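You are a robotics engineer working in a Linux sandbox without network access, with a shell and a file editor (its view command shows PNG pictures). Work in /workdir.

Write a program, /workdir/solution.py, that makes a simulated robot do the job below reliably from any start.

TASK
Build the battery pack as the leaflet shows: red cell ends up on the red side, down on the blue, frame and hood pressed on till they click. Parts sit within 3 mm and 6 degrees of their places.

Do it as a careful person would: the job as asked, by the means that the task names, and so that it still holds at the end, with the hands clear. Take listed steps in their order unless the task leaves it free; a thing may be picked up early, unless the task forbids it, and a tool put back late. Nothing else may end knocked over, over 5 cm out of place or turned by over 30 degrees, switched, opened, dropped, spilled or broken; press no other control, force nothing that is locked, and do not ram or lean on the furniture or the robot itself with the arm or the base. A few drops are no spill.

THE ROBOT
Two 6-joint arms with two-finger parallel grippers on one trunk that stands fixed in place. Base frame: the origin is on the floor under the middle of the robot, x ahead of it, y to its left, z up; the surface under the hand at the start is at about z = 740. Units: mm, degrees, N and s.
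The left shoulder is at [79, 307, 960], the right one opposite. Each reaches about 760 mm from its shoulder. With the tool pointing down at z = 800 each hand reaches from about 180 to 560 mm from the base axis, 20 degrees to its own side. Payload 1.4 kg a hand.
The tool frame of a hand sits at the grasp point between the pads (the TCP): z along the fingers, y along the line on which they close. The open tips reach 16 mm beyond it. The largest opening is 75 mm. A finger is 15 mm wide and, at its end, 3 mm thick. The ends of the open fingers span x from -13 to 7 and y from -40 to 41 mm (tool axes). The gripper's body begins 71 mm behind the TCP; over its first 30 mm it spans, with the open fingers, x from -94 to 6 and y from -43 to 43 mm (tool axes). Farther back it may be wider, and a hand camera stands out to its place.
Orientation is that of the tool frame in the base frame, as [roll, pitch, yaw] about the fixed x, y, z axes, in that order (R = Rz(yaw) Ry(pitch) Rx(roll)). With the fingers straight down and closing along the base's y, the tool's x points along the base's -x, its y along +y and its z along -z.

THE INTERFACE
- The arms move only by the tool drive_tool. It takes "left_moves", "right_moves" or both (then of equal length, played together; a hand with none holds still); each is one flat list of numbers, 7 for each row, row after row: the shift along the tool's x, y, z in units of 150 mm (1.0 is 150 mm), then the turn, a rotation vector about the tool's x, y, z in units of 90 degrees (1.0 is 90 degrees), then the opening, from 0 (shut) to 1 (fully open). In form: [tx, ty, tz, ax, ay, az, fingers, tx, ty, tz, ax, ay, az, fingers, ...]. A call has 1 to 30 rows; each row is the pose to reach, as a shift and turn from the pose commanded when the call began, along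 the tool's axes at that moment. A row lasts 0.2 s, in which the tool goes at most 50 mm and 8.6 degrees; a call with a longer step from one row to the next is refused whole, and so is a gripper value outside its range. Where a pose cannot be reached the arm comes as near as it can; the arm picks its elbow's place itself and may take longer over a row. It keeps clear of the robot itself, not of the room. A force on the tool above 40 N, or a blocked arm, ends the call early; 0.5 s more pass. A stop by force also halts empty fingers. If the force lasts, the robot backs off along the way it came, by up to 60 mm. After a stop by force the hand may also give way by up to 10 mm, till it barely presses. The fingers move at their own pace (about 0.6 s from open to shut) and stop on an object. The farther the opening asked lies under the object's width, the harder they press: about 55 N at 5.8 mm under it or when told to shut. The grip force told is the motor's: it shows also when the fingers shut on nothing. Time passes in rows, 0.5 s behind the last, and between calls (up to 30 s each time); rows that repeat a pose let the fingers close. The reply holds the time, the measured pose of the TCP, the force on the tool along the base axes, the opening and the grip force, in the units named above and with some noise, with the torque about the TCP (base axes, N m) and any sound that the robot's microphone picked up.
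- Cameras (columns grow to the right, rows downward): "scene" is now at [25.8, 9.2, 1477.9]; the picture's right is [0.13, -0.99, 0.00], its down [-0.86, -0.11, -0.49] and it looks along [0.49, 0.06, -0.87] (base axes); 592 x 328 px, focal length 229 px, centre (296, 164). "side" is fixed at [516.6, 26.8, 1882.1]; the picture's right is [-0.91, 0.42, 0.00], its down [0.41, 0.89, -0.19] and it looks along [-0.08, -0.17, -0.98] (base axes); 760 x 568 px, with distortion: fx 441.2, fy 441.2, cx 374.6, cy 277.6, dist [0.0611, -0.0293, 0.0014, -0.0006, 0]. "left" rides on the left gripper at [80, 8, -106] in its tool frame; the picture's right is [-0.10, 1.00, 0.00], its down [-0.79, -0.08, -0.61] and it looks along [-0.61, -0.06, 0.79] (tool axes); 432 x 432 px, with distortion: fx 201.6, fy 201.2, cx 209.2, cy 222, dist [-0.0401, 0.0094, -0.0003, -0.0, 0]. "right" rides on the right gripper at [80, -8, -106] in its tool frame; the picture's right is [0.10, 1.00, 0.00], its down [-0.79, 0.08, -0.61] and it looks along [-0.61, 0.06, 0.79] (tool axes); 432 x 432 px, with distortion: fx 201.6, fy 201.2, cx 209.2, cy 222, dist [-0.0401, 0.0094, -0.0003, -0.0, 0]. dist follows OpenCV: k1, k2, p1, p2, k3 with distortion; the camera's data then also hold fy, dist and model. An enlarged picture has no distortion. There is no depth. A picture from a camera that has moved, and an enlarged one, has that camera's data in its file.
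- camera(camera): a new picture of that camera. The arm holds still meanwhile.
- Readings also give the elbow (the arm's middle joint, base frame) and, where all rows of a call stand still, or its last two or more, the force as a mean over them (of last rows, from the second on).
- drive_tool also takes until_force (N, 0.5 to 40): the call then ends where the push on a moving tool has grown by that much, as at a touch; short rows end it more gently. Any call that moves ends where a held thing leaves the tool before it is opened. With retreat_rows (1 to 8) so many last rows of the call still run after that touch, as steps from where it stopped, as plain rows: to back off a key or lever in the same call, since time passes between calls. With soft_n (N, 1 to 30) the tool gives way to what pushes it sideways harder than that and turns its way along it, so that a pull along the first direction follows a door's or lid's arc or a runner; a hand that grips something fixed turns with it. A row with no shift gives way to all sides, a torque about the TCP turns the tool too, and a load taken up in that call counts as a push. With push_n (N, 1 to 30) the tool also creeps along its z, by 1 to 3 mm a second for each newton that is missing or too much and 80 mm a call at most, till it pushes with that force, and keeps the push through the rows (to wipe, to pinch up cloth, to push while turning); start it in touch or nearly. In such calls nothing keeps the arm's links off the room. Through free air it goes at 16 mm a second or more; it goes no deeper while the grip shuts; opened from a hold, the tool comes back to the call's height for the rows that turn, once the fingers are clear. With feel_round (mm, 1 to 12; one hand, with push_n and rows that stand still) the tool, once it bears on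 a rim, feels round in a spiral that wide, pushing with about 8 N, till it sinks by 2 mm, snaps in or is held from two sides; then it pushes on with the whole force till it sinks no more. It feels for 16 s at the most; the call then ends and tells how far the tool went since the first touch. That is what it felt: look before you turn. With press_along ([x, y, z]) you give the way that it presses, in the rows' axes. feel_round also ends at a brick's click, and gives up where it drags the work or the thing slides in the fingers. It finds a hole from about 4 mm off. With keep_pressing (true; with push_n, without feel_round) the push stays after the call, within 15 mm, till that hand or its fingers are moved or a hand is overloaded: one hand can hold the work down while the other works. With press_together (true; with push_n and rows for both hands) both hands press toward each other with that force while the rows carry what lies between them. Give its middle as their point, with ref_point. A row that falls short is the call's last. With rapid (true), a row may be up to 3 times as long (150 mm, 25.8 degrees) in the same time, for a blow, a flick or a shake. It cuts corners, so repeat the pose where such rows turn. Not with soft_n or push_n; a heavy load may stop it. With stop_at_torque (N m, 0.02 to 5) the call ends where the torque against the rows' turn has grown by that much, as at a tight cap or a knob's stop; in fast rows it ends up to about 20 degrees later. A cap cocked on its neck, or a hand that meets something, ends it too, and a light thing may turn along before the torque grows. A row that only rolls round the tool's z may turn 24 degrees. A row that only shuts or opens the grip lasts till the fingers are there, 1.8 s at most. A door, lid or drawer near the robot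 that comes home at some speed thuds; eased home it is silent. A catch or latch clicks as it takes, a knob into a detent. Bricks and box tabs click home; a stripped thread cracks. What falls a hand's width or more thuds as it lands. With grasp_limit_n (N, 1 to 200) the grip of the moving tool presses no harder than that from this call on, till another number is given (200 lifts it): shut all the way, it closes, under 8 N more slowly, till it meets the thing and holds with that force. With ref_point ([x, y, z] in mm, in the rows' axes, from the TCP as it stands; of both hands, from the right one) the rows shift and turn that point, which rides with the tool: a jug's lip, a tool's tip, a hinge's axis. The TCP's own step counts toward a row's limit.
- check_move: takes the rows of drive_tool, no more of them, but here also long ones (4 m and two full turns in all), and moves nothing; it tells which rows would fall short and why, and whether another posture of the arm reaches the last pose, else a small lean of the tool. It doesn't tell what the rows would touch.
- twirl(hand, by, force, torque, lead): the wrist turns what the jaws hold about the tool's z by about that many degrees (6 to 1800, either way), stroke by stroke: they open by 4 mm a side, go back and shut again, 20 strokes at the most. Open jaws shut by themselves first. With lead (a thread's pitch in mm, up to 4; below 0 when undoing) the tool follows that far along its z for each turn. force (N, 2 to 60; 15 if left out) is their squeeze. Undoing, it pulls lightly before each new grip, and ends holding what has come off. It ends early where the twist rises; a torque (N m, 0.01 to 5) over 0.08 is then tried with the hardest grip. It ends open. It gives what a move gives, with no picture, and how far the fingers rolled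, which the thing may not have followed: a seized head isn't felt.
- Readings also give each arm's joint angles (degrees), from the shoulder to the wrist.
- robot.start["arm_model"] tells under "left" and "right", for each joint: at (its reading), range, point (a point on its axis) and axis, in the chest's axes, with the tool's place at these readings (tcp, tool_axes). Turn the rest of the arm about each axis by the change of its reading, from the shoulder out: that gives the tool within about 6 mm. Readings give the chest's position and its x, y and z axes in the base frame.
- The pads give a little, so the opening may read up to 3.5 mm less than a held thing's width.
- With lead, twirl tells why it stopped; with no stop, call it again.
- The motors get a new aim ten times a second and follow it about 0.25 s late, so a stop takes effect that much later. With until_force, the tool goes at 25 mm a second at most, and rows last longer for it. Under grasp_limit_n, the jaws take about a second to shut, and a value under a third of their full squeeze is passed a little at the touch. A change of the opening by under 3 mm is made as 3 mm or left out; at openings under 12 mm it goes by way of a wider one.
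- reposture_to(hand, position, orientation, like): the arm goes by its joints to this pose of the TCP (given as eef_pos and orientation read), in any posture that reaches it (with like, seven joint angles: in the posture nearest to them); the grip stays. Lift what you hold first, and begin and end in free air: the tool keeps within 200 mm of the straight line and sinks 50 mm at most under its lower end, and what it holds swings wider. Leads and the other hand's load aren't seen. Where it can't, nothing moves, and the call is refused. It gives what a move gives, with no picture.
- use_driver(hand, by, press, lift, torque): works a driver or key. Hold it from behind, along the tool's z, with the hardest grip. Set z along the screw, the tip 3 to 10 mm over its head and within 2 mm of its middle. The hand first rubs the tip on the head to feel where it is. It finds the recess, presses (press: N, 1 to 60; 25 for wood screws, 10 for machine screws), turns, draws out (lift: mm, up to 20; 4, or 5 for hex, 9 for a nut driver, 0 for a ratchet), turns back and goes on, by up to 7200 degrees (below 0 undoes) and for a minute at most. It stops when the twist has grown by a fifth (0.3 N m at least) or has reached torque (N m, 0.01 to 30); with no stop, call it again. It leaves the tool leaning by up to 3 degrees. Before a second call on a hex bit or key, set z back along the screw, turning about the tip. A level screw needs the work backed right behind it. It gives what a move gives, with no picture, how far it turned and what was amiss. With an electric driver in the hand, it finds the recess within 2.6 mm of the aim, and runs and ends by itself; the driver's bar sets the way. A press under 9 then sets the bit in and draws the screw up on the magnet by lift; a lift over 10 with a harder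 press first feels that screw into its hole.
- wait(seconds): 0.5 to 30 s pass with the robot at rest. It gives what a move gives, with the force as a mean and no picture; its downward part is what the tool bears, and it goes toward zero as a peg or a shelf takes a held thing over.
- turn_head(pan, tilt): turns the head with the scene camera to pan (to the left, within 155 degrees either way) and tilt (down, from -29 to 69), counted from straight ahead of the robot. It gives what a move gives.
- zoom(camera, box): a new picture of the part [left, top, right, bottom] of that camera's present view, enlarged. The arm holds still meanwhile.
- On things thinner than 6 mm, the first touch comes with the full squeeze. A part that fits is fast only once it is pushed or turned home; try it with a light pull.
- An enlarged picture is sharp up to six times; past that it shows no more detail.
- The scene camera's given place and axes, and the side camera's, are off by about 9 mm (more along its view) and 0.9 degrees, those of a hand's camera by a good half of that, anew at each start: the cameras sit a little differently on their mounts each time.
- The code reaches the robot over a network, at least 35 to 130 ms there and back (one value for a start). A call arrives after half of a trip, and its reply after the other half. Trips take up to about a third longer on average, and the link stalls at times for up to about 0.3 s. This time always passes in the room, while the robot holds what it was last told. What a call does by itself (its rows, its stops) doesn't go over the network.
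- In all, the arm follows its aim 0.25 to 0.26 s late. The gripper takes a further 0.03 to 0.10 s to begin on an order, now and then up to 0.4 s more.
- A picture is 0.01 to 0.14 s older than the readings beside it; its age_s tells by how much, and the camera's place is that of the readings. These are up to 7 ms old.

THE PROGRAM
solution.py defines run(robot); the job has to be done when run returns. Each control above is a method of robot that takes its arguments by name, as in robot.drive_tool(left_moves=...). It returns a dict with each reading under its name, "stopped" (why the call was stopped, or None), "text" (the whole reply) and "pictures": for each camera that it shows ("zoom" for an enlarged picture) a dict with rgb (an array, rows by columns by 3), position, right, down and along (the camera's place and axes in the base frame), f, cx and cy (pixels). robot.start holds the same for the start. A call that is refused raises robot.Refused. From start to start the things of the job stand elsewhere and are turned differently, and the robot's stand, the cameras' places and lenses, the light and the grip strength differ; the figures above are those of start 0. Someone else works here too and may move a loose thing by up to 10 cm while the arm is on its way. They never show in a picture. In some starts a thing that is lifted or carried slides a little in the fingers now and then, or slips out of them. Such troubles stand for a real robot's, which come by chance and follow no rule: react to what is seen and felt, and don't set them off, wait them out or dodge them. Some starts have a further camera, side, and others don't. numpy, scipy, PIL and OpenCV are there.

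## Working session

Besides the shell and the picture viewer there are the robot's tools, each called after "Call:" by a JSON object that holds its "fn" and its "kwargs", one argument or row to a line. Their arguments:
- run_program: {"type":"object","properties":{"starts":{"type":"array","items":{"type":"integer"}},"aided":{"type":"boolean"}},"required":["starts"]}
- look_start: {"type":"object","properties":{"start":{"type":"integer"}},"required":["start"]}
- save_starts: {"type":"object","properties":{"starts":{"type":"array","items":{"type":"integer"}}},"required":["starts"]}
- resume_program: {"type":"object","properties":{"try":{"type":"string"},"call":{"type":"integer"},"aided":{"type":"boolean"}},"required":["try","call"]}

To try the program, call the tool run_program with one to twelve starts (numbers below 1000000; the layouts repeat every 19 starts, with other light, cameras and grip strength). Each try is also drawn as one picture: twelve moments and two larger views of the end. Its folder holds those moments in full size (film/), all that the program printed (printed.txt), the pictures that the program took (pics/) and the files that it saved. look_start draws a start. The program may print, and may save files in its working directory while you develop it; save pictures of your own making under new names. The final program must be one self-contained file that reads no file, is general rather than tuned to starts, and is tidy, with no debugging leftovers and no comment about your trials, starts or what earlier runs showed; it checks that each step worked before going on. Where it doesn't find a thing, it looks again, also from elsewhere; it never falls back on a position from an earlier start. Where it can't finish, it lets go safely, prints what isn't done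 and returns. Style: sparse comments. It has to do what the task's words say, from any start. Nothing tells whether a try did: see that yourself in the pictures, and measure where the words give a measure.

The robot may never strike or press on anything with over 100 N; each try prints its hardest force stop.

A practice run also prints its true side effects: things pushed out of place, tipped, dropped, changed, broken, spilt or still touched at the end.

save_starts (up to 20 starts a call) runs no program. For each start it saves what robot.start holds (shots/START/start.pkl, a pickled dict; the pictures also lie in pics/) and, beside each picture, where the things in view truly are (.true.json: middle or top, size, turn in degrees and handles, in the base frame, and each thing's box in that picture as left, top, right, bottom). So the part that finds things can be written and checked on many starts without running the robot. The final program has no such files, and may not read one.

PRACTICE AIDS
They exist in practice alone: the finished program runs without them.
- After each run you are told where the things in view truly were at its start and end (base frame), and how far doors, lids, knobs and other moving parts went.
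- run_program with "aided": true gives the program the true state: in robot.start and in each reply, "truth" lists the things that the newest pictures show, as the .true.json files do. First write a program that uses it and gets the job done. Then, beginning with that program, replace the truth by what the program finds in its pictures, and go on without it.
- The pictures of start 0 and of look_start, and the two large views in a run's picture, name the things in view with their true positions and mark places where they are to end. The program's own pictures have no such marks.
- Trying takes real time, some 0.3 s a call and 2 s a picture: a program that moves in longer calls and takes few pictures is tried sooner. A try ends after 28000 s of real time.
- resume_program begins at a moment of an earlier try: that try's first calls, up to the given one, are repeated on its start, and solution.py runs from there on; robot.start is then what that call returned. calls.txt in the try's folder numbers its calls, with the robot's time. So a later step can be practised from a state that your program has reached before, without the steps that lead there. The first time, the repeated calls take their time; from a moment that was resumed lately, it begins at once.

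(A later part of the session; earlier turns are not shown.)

```bash
cd /workdir && cat job.py
```

```text
from eyes import *  #dev

WITHIN = dict(plus=1.1, minus=1.1, frame=.9, red=.7, blue=.7, board=.9, hood=.8)
# Where the fingertips press on a part: height over its underside, and their opening.
PRESSES = dict(plus=(70, 6), minus=(70, 6), frame=(12, 23), red=(8, 70), blue=(8, 70), board=(18.8, 3), hood=(83, 60))
SNAPPING = ('frame', 'hood')
PATIENCE = 14


def force_drop(job, hop, seat):  #dev
    arm, rng = hop.arm, np.random.default_rng(int(abs(job.base.T[0, 3] * 1000)) + len(job.todo))  #dev
    goal = (job.base.T @ shift(0, 0, HEIGHTS[arm.held.kind][0] - HEIGHTS[arm.held.kind][2]) @ inv(job.base.T) if hop.final else shift(0, 0, LIFT)) @ hop.target @ arm.hold  #dev
    path = job.path(arm, goal); k = max(2, int(len(path) * rng.uniform(*DROPAT)))  #dev
    qs = path[:k] - arm.offset; step = max(1, len(qs) // 8); arm.sweep(path[:max(1, k - 3 * step)])  #dev
    log('FORCED DROP at', arm.tcp[:3, 3])  #dev
    arm.drive(list(qs[max(1, k - 3 * step)::step]) + [qs[-1]] * 2, arm.width + 9); arm.width = 0  #dev
    raise Trouble('forced drop')  #dev
class Job(Workplace):
    def __init__(self, robot):
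        super().__init__(robot)
        self.heard, self.misses, self.lifted = 0, 0, False

    def servo(self, arm, goal, point, look, within, height, turn, tries=4):
        """Look and correct till the tool's point stands within so many mm of its place in goal()."""
        error = np.zeros(3)
        for attempt in range(tries + 1):
            look()
            before, error = error, apply(goal(), point()) - apply(arm.tcp, point())
            twisted = norm(untwist(inv(arm.tcp) @ goal())[3:])
            log('   servo', error, twisted)  #dev
            if norm(error[:2]) < within * (1 + .1 * attempt) and abs(error[2]) < 1.3 * height and twisted < 1.7 * turn:
                return
            if attempt >= 2 and norm(error) > 8 and error @ before > 32:
                raise Trouble('something is in the way of the %s hand' % arm.name)
            if attempt < tries:
                arm.nudge(goal(), point(), height, turn)

    def check_hold(self, arm):
        if not any(self.observe(arm, [arm.held], doubt)[0] for doubt in (6, 16)) and arm.hop.final:
            raise Trouble('the %s does not sit in the fingers' % NAMES[arm.held.kind])

    def gone(self, thing):
        if thing.rough is not None:
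            self.refuted.append(Thing(thing.kind, thing.rough))
            self.refuted += [self.refuted[-1].reversed()] if thing.kind in CELLS else []
        return Trouble('the %s is not where it was' % NAMES[thing.kind])

    def inspect(self, arm, thing):
        """Look at a thing on the bench from some way off; tells whether that could be done."""
        T = self.overlook(arm, thing.centre)
        if T is not None:
            self.travel(arm, T, 75)
            if thing.kind == 'hood':
                self.find_handle(arm, thing)
            if not self.observe(arm, [thing], 18)[0]:
                raise self.gone(thing)
        return T is not None

    def take(self, thing, hop):
        arm = hop.arm
        log('TAKE', thing.kind, arm.name, 'final' if hop.final else 'tow' if hop.tow else 'stage', 'q', ik(arm.foot, hop.source @ hop.grip)[0], 'cost', hop.cost, now)  #dev
        turn = inv(thing.T) @ hop.source
        inspected = thing.kind == 'hood' and thing.rough is None

        def goal(up, out=1):
            return shift(0, 0, up) @ thing.T @ turn @ shift(*hop.entry * out) @ hop.grip

        def look(doubt=3):
            if not any(self.observe(arm, [thing], within)[0] for within in (doubt, 2 * doubt + 3)):
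                if not inspected or doubt > 9 and arm.has_in_view(thing):
                    raise self.gone(thing)
        self.travel(arm, goal(LIFT), hop.gap)
        look(12 if inspected else 18)
        for up in (LIFT, 22, 0) if hop.entry.any() else (22,):
            arm.glide(goal(up), 6)
            self.servo(arm, lambda: goal(up), lambda: PAD[1], look, *((4, 6, 3) if up == LIFT else (2, 3, 1.5)))
        arm.hop = hop
        arm.glide(goal(0, 0), 4)
        self.servo(arm, lambda: goal(0, 0), lambda: PAD[1], lambda: self.observe(arm, [thing], 3),
                   1.4, .7 if thing.kind == 'frame' else 1.3, 1.2)
        thing.T = hop.source = thing.T @ turn
        arm.hold = inv(thing.T) @ arm.tcp
        arm.set_fingers(0)
        log('  gripped', arm.width, hop.width)  #dev
        if not -min(4, hop.width * .45) < arm.width - hop.width + 1 < 4 + 2 * hop.tow:
            raise Trouble('the fingers missed the %s' % NAMES[thing.kind])
        arm.held, arm.hold, arm.gripped = thing, drooped(arm.hold) if hop.tow else inv(thing.T) @ arm.tcp, arm.width
        self.forget(HOLD, (2, 2, 2, 2, 3, 2))
        self.lifted = True
        arm.rise(LIFT)
        if not hop.tow:
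            self.check_hold(arm)

    def stroke(self, thing, arm, T, way):
        """Move a part that no grip can take with a stroke of the shut fingers."""
        log('TAKE', thing.kind, arm.name, 'rake', 'q', ik(arm.foot, T)[0], apply(inv(thing.T) @ T, (5.3, 0, 16)), now)  #dev
        T = inv(thing.T) @ T

        def goal(up):
            return shift(0, 0, up) @ thing.T @ T
        self.travel(arm, goal(40), 0)
        if not self.observe(arm, [thing], 18)[0] and thing.kind in FLAT:
            raise self.gone(thing)
        for up in (16, 3):
            arm.glide(goal(up), 4)
            self.servo(arm, lambda: goal(up), lambda: PAD[1], lambda: self.observe(arm, [thing], 3), 1.5, 2, 1.5)
        for share in (0, 1):
            arm.glide(shift(*way * share) @ goal(0), 3, free=False, press=1.5)
        arm.rise(40)
        self.survey()

    def watch(self, arm, height):
        """Bring the arm to where its camera sees the top of the pack; gives the arm, or None."""
        T = self.beside(arm, self.vantage, apply(self.base.T, (0, 0, height)))
        if T is None:
            return None
        if norm(T[:3, 3] - arm.tcp[:3, 3]) > 40:
            self.move(arm, T, 75)
            log('WATCH', inv(self.base.T) @ arm.tcp @ arm.mount[:, 3], arm.q)  #dev
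        return arm if self.observe(arm, [self.base], 14)[0] else None

    def look_at_pack(self, arm, watcher, doubt=3):
        base, held = self.observe(arm, [self.base, arm.held], doubt) if arm.held.kind != 'hood' else (False, False)
        if not held:
            self.check_hold(arm)
        if watcher:
            watched, held = self.observe(watcher, [self.base, arm.held], doubt)
            if watched and not (held or arm.held.kind in CELLS or self.observe(watcher, [arm.held], 16)[0]):
                raise Trouble('the %s does not sit in the fingers' % NAMES[arm.held.kind])
            base = base or watched
        if not base:
            if doubt > 14:
                raise Trouble('the base is not seen')
            self.look_at_pack(arm, watcher, 20)

    def let_go(self, arm, opening):
        hop, arm.held, arm.hop = arm.hop, None, None
        arm.set_fingers(opening)
        if hop.entry.any():
            arm.glide(arm.tcp @ shift(*hop.grip[:3, :3].T @ hop.entry), 4, free=False)
        arm.rise(30)

    def set_down(self, arm, target):
        thing = arm.held
        if arm.hop.tow:
            return self.end_tow(arm, target)
        self.travel(arm, shift(0, 0, LIFT) @ target @ arm.hold)
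        if arm.hold is not arm.hop.grip:
            self.observe(arm, [thing], 8)
        arm.glide(shift(0, 0, 8) @ target @ arm.hold, 6)
        arm.glide(shift(0, 0, -3) @ target @ arm.hold, 2, free=False)
        arm.push(1, inv(arm.hold)[:3, 3])
        self.carry_on()
        log('  down', untwist(inv(target) @ thing.T), arm.width)  #dev
        thing.T = shift(*(thing.T - target)[:2, 3], 0) @ target
        self.let_go(arm, arm.hop.gap)
        if thing.kind != 'hood':
            self.observe(arm, [thing], 10)

    def end_tow(self, arm, target):
        """The hood hangs askew: ease the grip when its low edge touches, and lay it down."""
        T = target @ arm.hop.grip
        low = apply(T @ inv(arm.hold), grid(*arm.held.shape.boxes[-1].T))[:, 2].min()
        self.travel(arm, shift(0, 0, LIFT) @ T)
        arm.glide(shift(0, 0, np.clip(TABLE - low - 4, 0, 30)) @ T, 4, free=False)
        arm.held.T, arm.held = target, None
        arm.set_fingers(arm.width + 6)
        arm.glide(T, 3, free=False)
        self.let_go(arm, arm.hop.gap)

    def engaged(self, arm):
        """Whether the held part has entered the pack's guides. Drawn out again, it might lift the base with it."""
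        (_, mouth, release), seat = HEIGHTS[arm.held.kind], self.todo[0][1]
        place = (inv(self.base.T) @ arm.tcp @ inv(arm.hold))[:3, 3]
        return place[2] < release + min((mouth - release) * .55, 8) and norm(place[:2] - seat[:2, 3]) < 8

    def release(self, arm):
        self.loose.remove(arm.held)
        self.placed.append(arm.held)
        self.let_go(arm, arm.width + 8)

    def insert(self, thing, hop, seat):
        arm, (hover, mouth, release) = hop.arm, HEIGHTS[thing.kind]
        within_pack = inv(self.base.T) @ hop.target
        cell = thing.kind in CELLS
        aside = np.array([np.sign(seat[0, 3]) * 2.5 * cell, 0])

        def goal(z, off):
            return self.base.T @ shift(*off, z - release) @ within_pack @ arm.hold

        def point():
            return inv(arm.hold)[:3, 3]

        def height():
            return apply(inv(self.base.T) @ arm.tcp, point())[2]

        def poised(off):
            return shift(*arm.downhill(point())[0] * -np.clip(height() - mouth, 2.5, 4.5)) @ goal(mouth, off)

        def look(doubt=3):
            self.look_at_pack(arm, watcher, doubt)

        def is_in():
            look()
            log('  inserted', untwist(inv(self.base.T @ within_pack) @ thing.T), arm.force)  #dev
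            return self.engaged(arm)
        drift = arm.bias - arm.trusted
        if norm(jacobian(arm.reach(goal(hover, aside))[0])[:3] @ drift[:6] + drift[6:]) > 10:
            self.distrust(arm)
        log('INSERT', thing.kind, 'q', ik(arm.foot, goal(mouth, aside))[0], now)  #dev
        self.travel(arm, goal(hover, aside))
        self.seating, self.heard = thing, self.clicks()
        watcher = None if cell else self.watch(self.other(arm), mouth)
        look(14)
        last = goal(release, (0, 0))[None]
        if arm.reach(last)[1][0] < 2 or self.clearance(arm, last, np.array([arm.width + 4]), thing, False)[0] < -2.5:
            raise Trouble('the %s has shifted too far in the fingers' % NAMES[thing.kind])
        for z in (hover - 3, mouth + 11) if hover - mouth > 20 else ():
            arm.glide(goal(z, aside), 5, free=z > mouth + 11)
            self.servo(arm, lambda: goal(z, aside), point, look, 1.8, 2.5, .8, 0 if cell and z < hover - 3 else 3)
        for off in ((0, 0), (0, 0), (.7, 0), (-.7, 0), (0, .7), (0, -.7)):
            arm.glide(poised(off), 3)
            self.servo(arm, lambda: poised(off), point, look, WITHIN[thing.kind], 1.2, .6, 7)
            arm.sink(point(), height() - mouth + 3)
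            log('  sunk', height() - mouth)  #dev
            if mouth - release > 10:
                arm.glide(goal(release, off), 3, free=False)
            for force in (1, 2.5):
                if height() > release + 2:
                    arm.push(force, point())
            if is_in():
                self.release(arm)
                return self.settle(arm if cell or not watcher else watcher)
            arm.glide(goal(mouth + 7, off), 4, free=False)
            watcher = watcher or self.watch(self.other(arm), mouth + 30)
            look(6)
        raise Trouble('the %s does not go in' % NAMES[thing.kind])

    def misfit(self, arm, thing, seat):
        """Pose of a part against its seat, or None if it is not seen there."""
        thing.T, most = self.base.T @ seat, HEIGHTS[thing.kind][1] - seat[2, 3] + 2
        view = arm.look(self.frame_points([self.base, thing], 8))
        self.locate(arm, view, self.base, 5)
        seen, quality, _ = self.find(arm, view, thing, 2.5, [[shift(0, 0, z) @ thing.T for z in np.arange(0, most, 2.5)]])
        n = snap('seated', view, [(thing.shape, seen, self.occluders(arm, view, thing))])  #dev
        error = untwist(inv(thing.T) @ view.cam @ seen)
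        log('  seated', n, thing.kind, quality, error)  #dev
        least = .55 if thing.kind in CELLS else .42 if thing.kind == 'hood' else .5
        return error if quality > least and norm(error[:2]) < 6.5 and norm(error[3:]) < 6 else None

    def lies_askew(self, arm, thing, seat):
        """Look for a part on top of the pack, off its seat."""
        middle, proud = shift(*thing.middle), HEIGHTS[thing.kind][1] - seat[2, 3]
        choices = [[self.base.T @ shift(0, 0, z) @ seat @ middle @ pose(rz(yaw) @ tipped) @ inv(middle)]
                   for tipped in (rx(0), rx(12), rx(-12), ry(15), ry(-15)) for z in np.arange(proud, 0, -30)
                   for yaw in ((0,) if thing.kind in CELLS else (0, 12, -12, 24, -24, 36, -36))]
        thing.T = choices[0][0]
        view = arm.look(self.frame_points([self.base, thing], 20))
        seen, quality, _ = self.find(arm, view, thing, 24, choices)
        thing.T, thing.rough = view.cam @ seen, None
        log('  askew', snap('askew', view, [(thing.shape, seen, self.occluders(arm, view, thing))]), quality, untwist(inv(self.base.T @ seat) @ thing.T))  #dev
        core = apply(thing.T, (0, 0, 81 if thing.kind == 'hood' else 4))
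        apart = all(t.shape.distance(apply(inv(t.T), core)) > -1.5 for t in [self.base] + self.placed if t is not thing)
        return apart and quality > (.52 if thing.kind == 'hood' else .6)

    def press(self, thing, proud, forces):
        """Press on a part with the fingertips, with these forces in turn till it clicks; gives the arm that did it."""
        top, width = PRESSES[thing.kind]
        yaw = np.arctan2(self.base.T[1, 0], self.base.T[0, 0]) / DEG
        swings = range(-60, 61, 10) if thing.kind in CELLS else (0,) if thing.kind in BARS else (-10, 0, 10)
        cost, arm, T = self.fingertips(thing, apply(thing.T, (0, 0, top + proud)), yaw + np.array(swings), width)
        if np.isinf(cost):
            raise Trouble('no hand reaches the %s to press it' % NAMES[thing.kind])
        T = inv(self.base.T) @ T

        def goal(up):
            return self.base.T @ shift(0, 0, up) @ T

        def look(doubt=3):
            self.observe(arm, [self.base], doubt)
        log('PRESS', thing.kind, arm.name, ik(arm.foot, goal(0))[0], now)  #dev
        thing.T = shift(0, 0, proud) @ thing.T
        self.travel(arm, goal(25), width)
        look(8)
        arm.glide(goal(6), 4)
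        self.servo(arm, lambda: goal(6), lambda: PAD[1], look, 2, 2.5, 1.5, 3)
        arm.glide(goal(0), 3, free=False)
        for force in forces:
            if self.clicks() == self.heard:
                try:
                    arm.push(force, PAD[1])
                except Trouble:
                    break
        arm.rise(27)
        return arm

    def clicks(self):
        return sum(arm.clicks for arm in self.arms)

    def settle(self, eye):
        """Press the part that was let go over the pack home where it needs that, and see that it sits."""
        thing, seat = self.seating, self.todo[0][1]
        for attempt in range(5):
            error = self.misfit(eye, thing, seat)
            if error is None:
                break
            snapped = self.clicks() > self.heard or attempt > 2 and error[2] < .8
            if abs(error[2]) < 1.8 and (snapped or thing.kind not in SNAPPING):
                if thing.kind in CELLS or thing.kind == 'frame':
                    self.base.shape = self.base.shape.joined(thing.shape, seat[:3, 3])
                    self.placed.remove(thing)
                self.seating = None
                self.todo.pop(0)
                return
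            if attempt == 4:
                break
            forces = (2, 18, 25) if attempt == 0 else (2, 25 + 3.5 * attempt)
            eye = self.press(thing, max(error[2], 0), forces if thing.kind in SNAPPING and error[2] < 6 else (3 + 2 * attempt,))
            if thing.kind not in CELLS:
                eye = self.watch(self.other(eye), HEIGHTS[thing.kind][1]) or self.watch(eye, HEIGHTS[thing.kind][1]) or eye
        raise Trouble('the %s does not sit in its place' % NAMES[thing.kind])

    def choose(self, kind, seat):
        """The part to fetch next and its first carry."""
        if not any(t.kind == kind for t in self.loose):
            self.search_by_hand(kind)
        things = [t for t in self.loose if t.kind == kind]
        if not things:
            raise Trouble('the %s is not seen' % NAMES[kind])
        for depth, self.daring in ((0, 0), (2, 0), (2, 3.5)):
            hops = [(t, self.plan(t, seat, depth)) for t in things]
            hops = [(t, hop) for t, hop in hops if hop]
            if hops:
                return min(hops, key=lambda c: c[1].cost + 1.5 * c[1].arm.parked)
        return things[0], None

    def step(self):
        """One carry toward the next seat."""
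        kind, seat = self.todo[0]
        thing, hop = self.choose(kind, seat)
        if thing.rough is not None and (kind == 'hood' or not hop):
            self.inspect(hop.arm if hop else self.arms[int(thing.T[1, 3] < 0)], thing)
            thing, hop = self.choose(kind, seat)
        stroke = self.toppling(thing) if kind == 'hood' and not hop and lean(thing.T) > 45 and abs(thing.T[2, 0]) < .8 else None
        if kind in FLAT and lean(thing.T) < 15 and thing.T[2, 3] < TABLE + 6:
            stroke = None if hop and hop.arm.reach(hop.source @ hop.grip)[0][2] > 40 else self.raking(thing)
        if stroke:
            return self.stroke(thing, *stroke)
        if not hop:
            raise Trouble('no grip reaches the %s' % NAMES[kind])
        self.take(thing, hop)
        if DROP.get(kind, 0) > 0 and not hop.tow and len(self.todo) not in DROPPED:  #dev
            DROP[kind] -= 1; DROPPED.append(len(self.todo)); force_drop(self, hop, seat)  #dev
        if hop.final:
            self.insert(thing, hop, seat)
        else:
            self.set_down(hop.arm, hop.target)
            if kind == 'hood':
                self.survey()

    def withdraw(self):
        """Lift the hands clear, put down what they hold, and park them."""
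        for arm in self.arms:
            if arm.held and arm.width < .5 * arm.gripped:
                self.loose.remove(arm.held)
                self.placed += [arm.held] if self.seating else []
                arm.held = None
            if arm.held and self.seating and self.engaged(arm):
                self.release(arm)
            elif arm.hop and not arm.held:
                self.let_go(arm, arm.hop.gap)
            elif self.base and not arm.parked and arm.tcp[2, 3] < TABLE + 190:
                arm.rise(35)
        for arm in sorted(self.arms, key=lambda each: not each.held):
            if arm.held:
                self.seating = None
                self.set_down(arm, self.way_down(arm))
            self.park(arm)

    def regroup(self):
        """From any state: hands out of the way, and a fresh look at everything."""
        self.withdraw()
        self.survey()
        if not self.base:
            raise Trouble('the base is not seen')
        for arm in self.arms:
            if not (arm.calibrated and self.sighted):
                self.calibrate(arm)
        if not self.sighted:
            raise Trouble('the hand cameras do not see the base')
        self.placed, self.seating = [t for t in self.placed if t is not self.seating], None
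        if self.lifted and self.missing(self.todo[0][0]):
            self.search_pack(*self.todo[0])

    def search_pack(self, kind, seat):
        """A part that the bench does not show may be in its seat, or lie on the pack and have to be taken up again."""
        thing = self.seating = Thing(kind, self.base.T @ seat)
        self.placed.append(thing)
        for eye in sorted(self.arms, key=lambda arm: -arm.side * self.base.T[1, 3]):
            if self.watch(eye, HEIGHTS[kind][1]):
                error = self.misfit(eye, thing, seat)
                if error is not None and (error[2] < 4 or kind in CELLS or self.setbacks < 2):
                    return self.settle(eye)
                if self.lies_askew(eye, thing, seat):
                    self.loose.append(thing)
                    break
            thing.T = self.base.T @ seat
            self.park(eye)
        self.placed.remove(thing)
        self.seating = None

    def build(self):
        skipped, self.todo = self.todo[:SKIP], self.todo[SKIP:]  #dev
        if FROM:  #dev
            S = Survey(View(stitch(*pickle.load(open('/workdir/runs/%s/survey0.pkl' % FROM, 'rb')))))  #dev
            self.bench_map = S.bench; self.base, self.walls, self.bench = S.find_base(), S.walls, cv2.convexHull(S.xy[S.bench].astype(np.float32))  #dev
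        for kind, seat in skipped:  #dev
            if kind in CELLS or kind == 'frame': self.base.shape = self.base.shape.joined(SHAPES[kind], seat[:3, 3])  #dev
            else: self.placed.append(Thing(kind, self.base.T @ seat))  #dev
        self.lifted = bool(LIFTED)  #dev
        if ONLY: self.todo.sort(key=lambda s: s[0] not in ONLY)  #dev
        lost, moves = True, 0
        while self.todo and moves < PATIENCE:
            left = len(self.todo)
            if left <= STOP: break  #dev
            try:
                if lost:
                    self.regroup()
                lost = False
                if len(self.todo) == left:
                    self.step()
                if ONLY and self.missing(ONLY[0]) is False and 'stage' in open('log.txt').read(): break  #dev
            except Exception as trouble:
                print('Setback:', trouble)
                log('TROUBLE', trouble, now, '' if isinstance(trouble, Trouble) else traceback.format_exc())  #dev
                lost, self.setbacks = True, self.setbacks + 1
                for arm in self.arms:
                    arm.shunned += [] if arm.parked else [arm.tcp]
                if ONLY and self.setbacks > 4: break  #dev
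            moves += 1
            if len(self.todo) < left:
                moves, self.setbacks, self.refuted, self.lifted = 0, 0, [], False
                for arm in self.arms:
                    arm.shunned = []
        for _ in range(3):
            try:
                self.withdraw()
                break
            except Exception as trouble:
                print('Setback:', trouble)
        log('END', len(self.todo), now, time.time() - T0)  #dev
        print('Not done: ' + ', '.join(NAMES[kind] for kind, _ in self.todo) if self.todo else 'The pack is built.')


def run(robot):
    Job(robot).build()
```

```bash
cd /workdir && cat plan.py
```

```text
from survey import *  #dev

PAD = np.array([(7, 0, 3.3), (5.7, 0, 16.4), (-5.4, 0, 16.4), (-17.2, 0, 3.3)])
# Heights of a part's underside over the bench: clear of the pack, meeting its guides, let go.
HEIGHTS = dict(plus=(92, 43.7, 31), minus=(92, 43.7, 31), frame=(98, 84, 79), red=(104, 91, 84), blue=(104, 91, 84),
               board=(122, 112, 96), hood=(122, 84, 40))
LIFT = 45.
TOW_PAD = (-2, 0, 10)
# Where a fingertip may bear on a flat part to draw it nearer, and how far it draws.
RAKED = dict(frame=[(x, y, 12) for x, y in POCKETS], board=grid((-13, 13), (-24, 24), 3),
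             **{kind: grid(0, (-40, -32, -20, -5, 10, 38), 8) for kind in BARS})
STROKE = 50.


def pinch(x, y, lowest, azimuth, tilt, level=6):
    """Tool pose whose pads reach down to lowest and, level mm above that, are centred on x, y."""
    corners = PAD @ tool(0, tilt).T
    z = corners[:, 2] - corners[:, 2].min() - level
    cuts = [corners[i - 1, 0] + (corners[i, 0] - corners[i - 1, 0]) * z[i - 1] / (z[i - 1] - z[i])
            for i in range(4) if z[i - 1] * z[i] <= 0]
    return pose(rz(azimuth), (x, y, lowest)) @ pose(tool(0, tilt), (-np.mean(cuts), 0, -corners[:, 2].min()))


def cheapest(choices):
    cost, choice = min(choices, key=lambda c: c[0], default=(np.inf, None))
    return choice if np.isfinite(cost) else None


class Hand:
    """Spheres that fill the gripper, its camera and the wrist."""

    def __init__(self, camera=pose(ry(-37.7) @ rz(90), (80, 0, -106))):
        rows = [(*p, 5.5, 0, 1) for p in apply(camera, grid((-6, 6), (-6, 6), (-18, 6)))]
        rows += [(*apply(camera, (0, 0, -6)), 12, 0, 1), (45, camera[1, 3], -106, 12, 0, 1)]
        for z in (14.6, 10, 5, -2, -10, -20, -32, -45, -58):
            back, thick = finger_section(z)
            r = thick / 2
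            for x in np.linspace(back + r, 6 - r, 2 + int((6 - back) / (thick + 6))):
                rows += [(x, k * r, z, r + max(0, -z) * .06, k, 8 if z > -5 else 2) for k in (-1, 1)]
        rows += [(x, y, z, 21, 0, 1) for x, y, z in grid((-78, -44, -10), (-28, 0, 28), (-76, -96))]
        rows += [(-44, 0, -130, 40, 0, 1), (-44, 0, -166, 45, 0, 1)]
        rows = np.array(rows, float)
        self.centres, self.radii, self.sides, self.gains = rows[:, :3], rows[:, 3], rows[:, 4], rows[:, 5]

    def spheres(self, Ts, widths):
        local = self.centres + np.multiply.outer(np.multiply.outer(widths, self.sides) / 2, (0, 1, 0))
        return local @ Ts[:, :3, :3].transpose(0, 2, 1) + Ts[:, None, :3, 3]


def hood_walls():
    s = Shape()
    for k in (-1, 1):
        s.box(-32.5, 32.5, 51.5 * k, 54 * k, 0, 83, '')
    s.box(-32.5, 32.5, -54, 54, 80.5, 83, '')
    return s


def robot_stand():
    s = Shape()
    s.box(-200, 195, -450, 450, 850, 905, '')
    s.rod(0, 0, 124, 0, 1600)
    for y in (-300, 300):
        s.rod(60, y, 70, 880, 1005)
    return Thing('wall', pose(), s)


def tows():
    """Grips of a nearly level hand on a lying hood, one finger over the other: on its upper wall or on its handle."""
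    rows = []
    for roll, a, _ in grid((-90, 90), range(-90, 91, 10), 0):
        spots = [((-30, y, 63.7), a, 80, 2.5, 26, 3) for y in (-25, 0, 25) if abs(a) < 75]
        spots += [((55.5, 14 * np.sign(a), 32.5), a + 180, 72, 10.6, 30, 6 + (80 - abs(a)) / 10)]
        for spot, azimuth, tilt, width, gap, cost in spots:
            R = tool(azimuth, tilt, roll)
            rows.append((inv(HOOD_LYING) @ pose(R, spot - R @ TOW_PAD), width, gap, cost, False))
    return rows


def tow_entry(T, gap):
    """The shift that takes the fingers of a tow grip clear of the hood, as seen from above."""
    hand = Hand()
    fingers = hand.spheres(T[None], [gap])[0]
    for out in range(0, 60, 2):
        entry = -20 * T[:3, 2] + (0, 0, out if T[2, 3] > 42 else -out)
        if (SHAPES['hood'].distance((fingers + entry) * (0, 1, 1)) - hand.radii)[hand.sides != 0].min() > 7:
            break
    return entry


def drooped(T):
    """A tow grip once the hood hangs in it, its walls flat on the pads."""
    axis = np.cross(T[:3, 1], (np.sign(T[0, 1]), 0, 0))
    pad = apply(T, TOW_PAD)
    return shift(*pad) @ twist(np.r_[0, 0, 0, axis / DEG]) @ shift(*-pad) @ T


class Grips:
    """The ways to hold one kind of part. Those not marked final only serve to move it about the bench."""

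    def __init__(self, kind):
        rows, tilts = [], range(-28, 60, 4)
        if kind in CELLS:
            rows = [(pinch(0, 0, 54, 0, t), 21, 38, abs(t - 40) / 12, True) for t in range(-40, 72, 4)]
            lying = inv(CELL_LYING)
            rows += [(lying @ pinch(x, 0, 3.5, a, t, 7), 21, 38, 4, False) for x in (0, 22) for a in (0, 180) for t in tilts[::2]]
            rows += [(lying @ pinch(0, 0, 4, 90, 20, 6.5), 70, 75, 9, False)]
        elif kind in BARS:
            width = 12 if kind == 'red' else 9
            rows = [(pinch(0, STUD, 11, a, t), width, 28, 0, True) for a in range(0, 360, 10) for t in tilts]
            rows += [(pinch(0, STUD, 13, a, t), width, 28, 4, False) for a in (0, 180) for t in (*range(-60, -28, 4), 60, 64, 68)]
            rows += [(inv(rest) @ pinch(0, y, 8, a, t), 8, 26, 4, False) for rest in BAR_FALLEN.values() for y in (-30, -5)
                     for a in (90, 270) for t in tilts[::2]]
            rows += [(pinch(0, y, 2, a, t, 3.5), 20, 38, 4 + 8 * (abs(y) > 45), False) for y in (-47, -43, -5, 43, 47)
                     for a in (90, 270) for t in [*range(-28, 44, 4), *range(44, 61, 2)]]
        elif kind == 'board':
            rows = [(pinch(0, 0, 6, a, t), 13.6, 25, 0, a == 0) for a in (0, 180) for t in range(-28, 60, 2)]
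            rows += [(pinch(0, 0, 6, a, t), 21.8, 36, 0, False) for a in (90, 270) for t in tilts]
        elif kind == 'frame':
            rows = [(pinch(x, 44, 13.5, a, t, 3.5), 4, 14, 0, True) for x in (-13, 13) for a in range(0, 360, 15) for t in tilts]
            rows += [(pinch(0, y, 2, 90, t), 57, 74, abs(y) / 20, False) for y in (-38, 0) for t in tilts]
        elif kind == 'hood':
            rows = [(pinch(0, 0, z, 0, t, 5), 44, 60, z - 85.5, t > 0) for t in range(-62, 104, 3) for z in (85.5, 89)]
            rows += [(pinch(0, 0, 86, 90, t, 5), 10.6, 28, 6, False) for t in range(-60, 104, 8)]
        towing = tows() if kind == 'hood' else []
        self.T, self.width, self.gap, self.cost, self.final = (np.array(column) for column in zip(*rows, *towing))
        self.tow = np.arange(len(self.T)) >= len(rows)
        self.entry = np.array([(0, 0, 7 * (kind == 'hood'))] * len(rows) + [tow_entry(row[0], row[2]) for row in towing], float)
        hand = Hand()
        P = hand.spheres(self.T, self.gap)
        room = np.where(hand.gains < 8, SHAPES[kind].distance(P), 99)
        room = np.where(np.outer(self.tow, hand.sides != 0), hood_walls().distance(P) - 2, room - 8 * self.tow[:, None])
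        self.cost = np.where((room - hand.radii).min(1) > 0, self.cost, np.inf)


GRIPS = {kind: Grips(kind) for kind in NAMES}


class Hop:
    """One carry: the arm takes a part at source by grip number index and sets it down at target."""

    def __init__(self, arm, kind, index, source, target, final, cost):
        self.arm, self.source, self.target, self.final, self.cost = arm, source, target, final, cost
        grips = GRIPS[kind]
        self.grip, self.width, self.gap = grips.T[index], grips.width[index], grips.gap[index]
        self.entry, self.tow = grips.entry[index], grips.tow[index]


class Planner:
    """Knows what stands where, and finds grips and ways that keep clear of it."""

    def __init__(self):
        self.arms, self.walls, self.hands, self.loose, self.placed = [], [], [], [], []
        self.base, self.bench, self.stand, self.daring = None, None, robot_stand(), 0

    def obstacles(self, skip=None):
        return ([(t, 0) for t in [self.base] + self.placed if t is not skip] + [(t, 6) for t in self.walls + self.hands] +
                [(t, 3 if t.rough is None else 6) for t in self.loose if t is not skip])

    def room(self, P, radii, gains, skip=None):
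        """Least gap between each set of spheres and the bench with all that is on it."""
        least = ((P[..., 2] - TABLE - radii) * gains).min(-1)
        close, gaps = P[..., 0] < 300, np.full(P.shape[:-1], 200.)
        gaps[close] = self.stand.shape.distance(P[close])
        least = np.minimum(least, (gaps - radii - 6).min(-1))
        for thing, margin in self.obstacles(skip):
            near = norm(P - thing.centre) < norm(np.ptp(thing.shape.bounds(), axis=0)) / 2 + radii + 52
            gaps = np.full(near.shape, 200.)
            gaps[near] = thing.shape.distance(apply(inv(thing.T), P[near]))
            least = np.minimum(least, ((gaps - radii - margin) * (1 if margin else gains)).min(-1))
        return least

    def clearance(self, arm, Ts, widths, skip=None, gains=True):
        P = np.concatenate([arm.hand.spheres(Ts, widths), links(arm.foot, ik(arm.foot, Ts)[0])], 1)
        gains = np.r_[arm.hand.gains, np.ones(len(LINK_RADII))] if gains else 1
        return self.room(P, np.r_[arm.hand.radii, LINK_RADII], gains, skip)

    @staticmethod
    def crowding(room):
        return np.where(room > 0, 20 / (np.clip(room, 0, 20) + 2), np.inf)

    def strain(self, arm, Ts, lift):
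        """What it costs the arm to stand at each pose and to rise from it; infinite where it can't."""
        cost = 0
        for up in (0, lift):
            q, room = arm.reach(shift(0, 0, up) @ Ts)
            cost = np.maximum(cost, np.where(room > 6 - self.daring, 40 / np.maximum(room - 3, 1), np.inf) +
                              (q[..., 4] / 45) ** 2 + (q[..., 5] / 110) ** 4)
        for T in arm.shunned:
            cost = cost + 6 * (norm(Ts[..., :3, 3] - T[:3, 3]) < 70) * ((Ts[..., :3, :3] * T[:3, :3]).sum((-1, -2)) > 2.9)
        return cost

    def costs(self, arm, kind, poses, lift, skip=None, subset=True, check=True, gap=None):
        """Cost of each grip at each pose."""
        grips = GRIPS[kind]
        index = np.flatnonzero(subset & np.isfinite(grips.cost))
        Ts, tow = poses[:, None] @ grips.T[index], grips.tow[index]
        inward = (Ts[..., :2, 2] * (Ts[..., :2, 3] - arm.foot[:2])).sum(-1) < 250
        slant = np.where(tow, 1 + poses[:, None, 2, 0] + inward, np.abs(Ts[..., 2, 1]))
        level, cost = slant < .2 + self.daring / 15, np.full(slant.shape, np.inf)
        stops = [Ts]
        if kind == 'hood':
            stops.append(Ts.copy())
            stops[1][..., :3, 3] += grips.entry[index] @ poses[:, :3, :3].transpose(0, 2, 1)
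        cost[level] = np.max([self.strain(arm, stop[level], lift) for stop in stops], 0) + 10 * slant[level]
        ok = np.isfinite(cost)
        if check and ok.any():
            widths = np.broadcast_to((grips.gap if gap is None else grips.width + gap)[index], ok.shape)[ok]
            rooms = [self.clearance(arm, shift(0, 0, up) @ stop[ok], widths, skip) for up in (0, lift) for stop in stops]
            cost[ok] += self.crowding(np.min(rooms, 0))
        out = np.full((len(poses), len(grips.T)), np.inf)
        out[:, index] = cost
        return out

    def takes(self, thing, T):
        """For each arm and grip: the cost of taking the thing at T, and the equivalent pose that gives it."""
        poses = T @ symmetries(thing.kind)
        cost = np.array([self.costs(arm, thing.kind, poses, LIFT, thing) for arm in self.arms]) + GRIPS[thing.kind].cost
        return cost.min(1), poses[cost.argmin(1)]

    def seatings(self, thing, seat):
        """For each arm and grip: the cost of seating the thing, and its pose when it is let go."""
        hover, _, release = HEIGHTS[thing.kind]
        poses, extra = self.base.T @ shift(0, 0, release - seat[2, 3]) @ seat @ symmetries(thing.kind), 0
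        if thing.kind == 'board':
            poses, extra = np.array([poses[0] @ pose(ry(-a)) for a in (0, 4, 8)]), np.array([[0], [3], [8]])
        cost = np.array([self.costs(arm, thing.kind, poses, hover - release, thing, GRIPS[thing.kind].final, gap=8)
                         for arm in self.arms]) + extra
        return cost.min(1), poses[cost.argmin(1)]

    def on_bench(self, points):
        return all(cv2.pointPolygonTest(self.bench, (float(x), float(y)), False) > 0 for x, y, _ in points)

    def free_spots(self, thing, radius):
        spots = grid(range(250, 600, 25), range(-500, 501, 25), TABLE + 11)
        around = spots[:, None] + circle(0, 0, radius + 40, [0], 8)
        on_bench = np.array([self.on_bench(ring) for ring in around])
        room = np.min([other.shape.distance(apply(inv(other.T), spots)) for other, _ in self.obstacles(thing)], 0)
        spots, room = spots[on_bench & (room > radius + 22)], room[on_bench & (room > radius + 22)]
        chosen = []
        for spot in spots[np.argsort(-room)]:
            if all(norm(spot - other) > 45 for other in chosen):
                chosen.append(spot)
        return np.array(chosen).reshape(-1, 3)[:, :2]

    def rests(self, thing):
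        """Poses in which the thing could be set down on free parts of the bench."""
        kind, radius = thing.kind, norm(np.ptp(thing.shape.bounds(), axis=0)[:2]) / 2
        if kind in CELLS:
            upright = spread_out(self.free_spots(thing, 20), [0], UPRIGHT)
            lying = spread_out(self.free_spots(thing, 38)[:30], range(0, 360, 30), CELL_LYING)
            return np.r_[upright, lying] if lean(thing.T) > 30 else upright
        spots = self.free_spots(thing, radius + 15 * (kind == 'hood'))
        upright = spread_out(spots, range(0, 360 // len(symmetries(kind)), 15), UPRIGHT)
        if kind in BARS and lean(thing.T) > 60:
            return np.r_[upright, spread_out(spots, range(0, 360, 15), BAR_FALLEN[np.sign(thing.T[2, 0])])]
        return np.r_[upright, spread_out(spots, range(0, 360, 15), HOOD_LYING)] if kind == 'hood' else upright

    def at_rests(self, thing, rests, known, check=False):
        """For each rest: the least total cost over the known arms and grips, with that arm, grip and pose."""
        turns = symmetries(thing.kind)
        poses = (rests[:, None] @ turns).reshape(-1, 4, 4)
        if len(poses) > 800:
            halves = (self.at_rests(thing, half, known, check) for half in np.array_split(rests, 2))
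            return [np.concatenate(column) for column in zip(*halves)]
        total = []
        for arm, cost in zip(self.arms, known):
            subset = np.zeros(len(cost), bool)
            usable = np.flatnonzero(np.isfinite(cost))
            subset[usable[np.argsort(cost[usable])[:120]][::1 + min(len(usable), 120) // 41]] = True
            total.append(self.costs(arm, thing.kind, poses, LIFT, thing, subset, check).astype(np.float32)
                         .reshape(len(rests), len(turns), -1) + cost.astype(np.float32))
        total = np.stack(total, 1)
        arm, turn, index = np.unravel_index(total.reshape(len(rests), -1).argmin(1), total.shape[1:])
        return total.min((1, 2, 3)), arm, index, rests @ turns[turn]

    def plan(self, thing, seat, depth=2):
        """The first carry of the cheapest way to bring the thing to its seat, or None."""
        return self.plan_from(thing, thing.T, self.seatings(thing, seat), None, depth)

    def plan_from(self, thing, T, seatings, rests, depth):
        (take, sources), (put, targets), best = self.takes(thing, T), seatings, None
        if np.isinf(take).all() or np.isinf(put).all():
            return None
        a, i = np.unravel_index((take + put).argmin(), take.shape)
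        if np.isfinite(take[a, i] + put[a, i]):
            best = Hop(self.arms[a], thing.kind, i, sources[a, i], targets[a, i], True, take[a, i] + put[a, i])
        if depth == 0 or best and best.cost < take.min() + put.min() + 14:
            return best
        rests = self.rests(thing) if rests is None else rests
        if not len(rests):
            return best
        first = self.at_rests(thing, rests, take)[0] + norm(rests[:, :2, 3] - T[:2, 3]) / 300
        total = first + self.at_rests(thing, rests, put)[0]
        for chosen in np.split(np.argsort(total)[:150], (10, 40)):
            chosen = chosen[np.isfinite(total[chosen])]
            if len(chosen):
                down, arms, indices, poses = self.at_rests(thing, rests[chosen], take, True)
                cost = down + self.at_rests(thing, rests[chosen], put, True)[0] + 10
                k = cost.argmin()
                if cost[k] < (best.cost if best else np.inf):
                    return Hop(self.arms[arms[k]], thing.kind, indices[k], sources[arms[k], indices[k]], poses[k], False, cost[k])
        if best or depth == 1:
            return best
        reachable = np.flatnonzero(np.isfinite(first))
        for k in reachable[np.argsort(first[reachable])][::max(1, len(reachable) // 40)][:12]:
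            down, (a,), (i,), (target,) = self.at_rests(thing, rests[[k]], take, True)
            onward = np.isfinite(down[0]) and self.plan_from(thing, target, seatings, rests, 1)
            if onward:
                return Hop(self.arms[a], thing.kind, i, sources[a, i], target, False, down[0] + onward.cost + 10)
        return None

    def way_down(self, arm):
        """A pose on the bench at which the arm can put down what it holds; failing that, where it took it."""
        thing = arm.held
        poses = (self.rests(thing)[:, None] @ symmetries(thing.kind)).reshape(-1, 4, 4)
        for arm.hold in () if arm.hop.tow else (arm.hold, arm.hop.grip):
            Ts = poses @ arm.hold
            cost = self.strain(arm, Ts, LIFT) + 5 * np.abs(Ts[:, 2, 1]) + norm(poses[:, :2, 3] - (430, 130 * arm.side)) / 60
            cost += 30 * (poses[:, 2, 2] < .5) * (thing.kind in CELLS)
            for k in np.argsort(cost)[:min(300, np.isfinite(cost).sum())]:
                if self.clearance(arm, Ts[[k]], np.array([arm.width + 14]), thing)[0] > 3:
                    return poses[k]
        return arm.hop.source

    def fingertips(self, thing, spot, azimuths, width):
        """The arm and pose that best set both fingertips down about a spot, with the cost of it."""
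        tilts = np.tile(np.arange(0, 72, 2), len(azimuths))
        Ts = np.array([pinch(*spot, a, t, .1) for a, t in zip(np.repeat(azimuths, 36), tilts)])
        best = (np.inf, None, None)
        for arm in self.arms:
            cost = self.strain(arm, Ts, 25) + tilts / 8
            ok = np.isfinite(cost)
            if ok.any():
                room = self.clearance(arm, shift(0, 0, 2) @ Ts[ok], np.full(ok.sum(), width), thing)
                cost[ok] += self.crowding(room)
            best = min(best, (cost.min() + norm(arm.tcp[:3, 3] - spot) / 100, arm, Ts[cost.argmin()]), key=lambda c: c[0])
        return best

    def raking(self, thing):
        """Rolled, the hand reaches farther: the arm, pose and stroke with which a fingertip draws a part nearer, or None."""
        arm = self.arms[int(thing.centre[1] < 0)]
        azimuth, spots = arm.azimuth(thing.centre), apply(thing.T, RAKED[thing.kind])
        way = rz(azimuth) @ (-STROKE, 0, 0)
        choices = grid(range(len(spots)), (-60, -45, 45, 60), range(54, 67, 4))
        Ts = np.array([pose(R, spots[int(i)] - R @ (5.3, -2.9 * np.sign(roll), 16))
                       for i, roll, tilt in choices for R in [tool(azimuth, tilt, roll)]])
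        shut = np.zeros(len(Ts))
        room = np.min([self.clearance(arm, shift(*way * k) @ Ts, shut, thing) for k in (0, .5, 1)], 0)
        own = thing.shape.distance(apply(inv(thing.T) @ shift(0, 0, 3), arm.hand.spheres(Ts, shut))) - arm.hand.radii
        cost = 2 * self.strain(arm, Ts, 25) + self.strain(arm, shift(*way) @ Ts, 0) + self.crowding(room)
        cost += Ts[:, :3, 3] @ way / STROKE / 10 + choices[:, 2] / 8
        cost[own.min(1) < 0] = np.inf
        return cheapest(zip(cost, [(arm, T, way) for T in Ts]))

    def pushing(self, thing, end, way, runs):
        """The cost, and the arm, pose and stroke, of a push with the shut fingertips that runs this way to its end."""
        strokes = []
        for arm in self.arms:
            choices = grid(arm.azimuth(end) + np.arange(-60, 61, 20), range(-18, 60, 6), 0)
            ends = np.array([pinch(*end, azimuth, tilt, .1) for azimuth, tilt, _ in choices])
            for run in runs:
                Ts, cost = shift(*way * -run) @ ends, self.strain(arm, ends, 40) + run / 50 + np.abs(choices[:, 1]) / 10
                cost += self.strain(arm, Ts, 40)
                ok = np.isfinite(cost)
                if ok.any():
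                    stops = [(Ts[ok], None), (shift(0, 0, 40) @ Ts[ok], None), ((Ts[ok] + ends[ok]) / 2, thing), (ends[ok], thing)]
                    room = np.min([self.clearance(arm, stop, np.zeros(ok.sum()), skip, False) for stop, skip in stops], 0)
                    cost[ok] += 3 * self.crowding(room - 2)
                strokes.append((cost.min(), (arm, Ts[cost.argmin()], way * run)))
        return min(strokes, key=lambda c: c[0])

    def toppling(self, hood):
        """The stroke that pushes a hood from its handle or its end onto its side, or None."""
        across = hood.T[:3, 0] * (1, 1, 0) / norm(hood.T[:2, 0])
        middle = np.r_[apply(hood.T, (0, 0, 41.5))[:2], TABLE + 85]
        return cheapest(self.pushing(hood, middle + across * k * 30, across * k, (70, 90, 110))
                        for k in (1, -1) if k * hood.T[2, 0] < .2)

    def shoving(self, thing):
        """The stroke that slides and turns a part toward open bench and a good grip, or None."""
        points, low = apply(thing.T, thing.shape.filling()), max(underside(thing.kind, thing.T), TABLE)
        spread = points[:, :2].var(0).sum()
        others = [other for other, _ in self.obstacles(thing) if other not in self.loose or other.kind not in FLAT]
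        crowd, strokes = [other for other, _ in self.obstacles(thing)], []

        def gap(move, things):
            return min(other.shape.distance(apply(inv(other.T) @ move, points)).min() for other in things)
        for angle, side, _ in grid(range(0, 360, 30), (-.7, 0, .7), 0):
            way, line = rz(angle) @ (1, 0, 0), grid(range(-90, 1, 3), side * spread ** .5, (5, 15, 25, 35)) @ rz(angle).T
            line += np.r_[thing.centre[:2], low]
            touch = line[thing.shape.distance(apply(inv(thing.T), line)) < 4]
            turn = -STROKE * side / (1 + side ** 2) / spread ** .5 / DEG
            move = shift(*thing.centre + way * STROKE / (1 + side ** 2)) @ pose(rz(turn)) @ shift(*-thing.centre)
            if len(touch) and gap(move, others) > min(gap(pose(), others), 0) and self.on_bench(apply(move, points)):
                end = np.r_[(touch[0] + way * STROKE)[:2], low + (20 if thing.kind == 'hood' else 3.5)]
                cost, stroke = self.pushing(thing, end, way, STROKE + np.array([10, 25, 45]))
                if np.isfinite(cost):
                    cost += 2 * min(self.takes(thing, move @ thing.T)[0].min(), 30) - min(gap(move, crowd), 30) / 2
                    strokes.append((cost + norm(np.abs(apply(move, thing.centre)[:2]) - (430, 250)) / 10, stroke))
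        return cheapest(strokes)

    def overlook(self, arm, point, swing=0, tilt=15, roll=0):
        """A pose from which the arm's camera looks down at a point from the robot's side, or None."""
        choices = grid((40, 30, 22, 52, 70, 90, 110), range(230, 480, 20), (0, -20, 20))
        Ts = np.array([pose(R, point - rz(azimuth) @ ry(rise) @ (distance, 0, 0) - R @ arm.mount[:3, 3])
                       for rise, distance, more in choices for azimuth in [arm.azimuth(point) + swing + more]
                       for R in [tool(azimuth, tilt - max(rise - 45, 0), roll)]])
        cost = self.strain(arm, Ts, 0) + np.abs(choices - (40, 230, 0)) @ (.4, .02, .2)
        return self.roomy(arm, Ts, cost, 35)

    def roomy(self, arm, Ts, cost, room):
        """The cheapest of these poses that leaves so much room around the open hand, or None."""
        ok = np.isfinite(cost)
        if ok.any():
            cost[ok] += np.where(self.clearance(arm, Ts[ok], np.full(ok.sum(), 75.), gains=False) > room, 0, np.inf)
        return cheapest(zip(cost, Ts))

    def vantage(self, arm, point):
        """A pose from which this arm's camera watches a point of the pack from its own side."""
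        choices = grid(range(25, 90, 10), range(270, 480, 30), range(0, 50, 8))
        Ts = np.array([pose(R, point - rz(-arm.side * azimuth) @ ry(62 - tilt * .7) @ (distance, 0, 0) - R @ arm.mount[:3, 3])
                       for azimuth, distance, tilt in choices for R in [tool(-arm.side * azimuth, tilt)]])
        cost = self.strain(arm, Ts, 0) + choices[:, 1] / 25 + np.abs(choices[:, 0] - 70) / 12 + np.abs(choices[:, 2] - 34) / 6
        return self.roomy(arm, Ts, cost, 45)

    def path(self, arm, goal):
        """Postures that lead the arm and its load through free air to the goal."""
        start, width = arm.tcp, max(arm.width, arm.opening)
        load = apply(inv(arm.hold), arm.held.shape.filling()) if arm.held else []

        def raised(T, up, back):
            inward = arm.foot[:2] - T[:2, 3]
            return shift(*inward * back / norm(inward), up) @ T

        def sweep(*corners):
            qs = np.array([ik(arm.foot, T)[0] for T in corners])
            legs = [np.linspace(a, b, 2 + int(np.abs(b - a).max() / 1.5)) for a, b in zip(qs, qs[1:])]
            return np.vstack([leg[1:] for leg in legs])
        steps = ((0, 0), (25, 0), (55, 5), (55, 45), (100, 40), (150, 90), (200, 160))
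        ways = [(raised(start, *a), raised(goal, *b)) for _, a, b in
                sorted((sum(a) + sum(b), a, b) for a in steps for b in steps)]
        home = fk(arm.foot, np.array([0, -5, 85, 55, 0, 0.]))
        ways += [(a, home, b) for a, b in ways[::4]]
        best = (-np.inf, None)
        for way in ways:
            if min(arm.reach(T)[1] for T in way) < min(3, arm.reach(start)[1]):
                continue
            qs = sweep(start, *way, goal)
            Ts = np.array([start] + [fk(arm.foot, q) for q in qs])
            room = self.clearance(arm, Ts, np.full(len(Ts), width), arm.held, False)
            if len(load):
                room = np.minimum(room, self.room(load @ Ts[:, :3, :3].transpose(0, 2, 1) + Ts[:, None, :3, 3], 0, 1, arm.held))
            need = np.minimum(room[0] + .3 * norm(Ts[:, :3, 3] - start[:3, 3]), room[-1] + .3 * norm(Ts[:, :3, 3] - goal[:3, 3]))
            spare = (room - np.minimum(need - 1, 20)).min()
            if spare >= 0:
                return qs
            best = max(best, (spare, qs), key=lambda c: c[0])
        return best[1]
```

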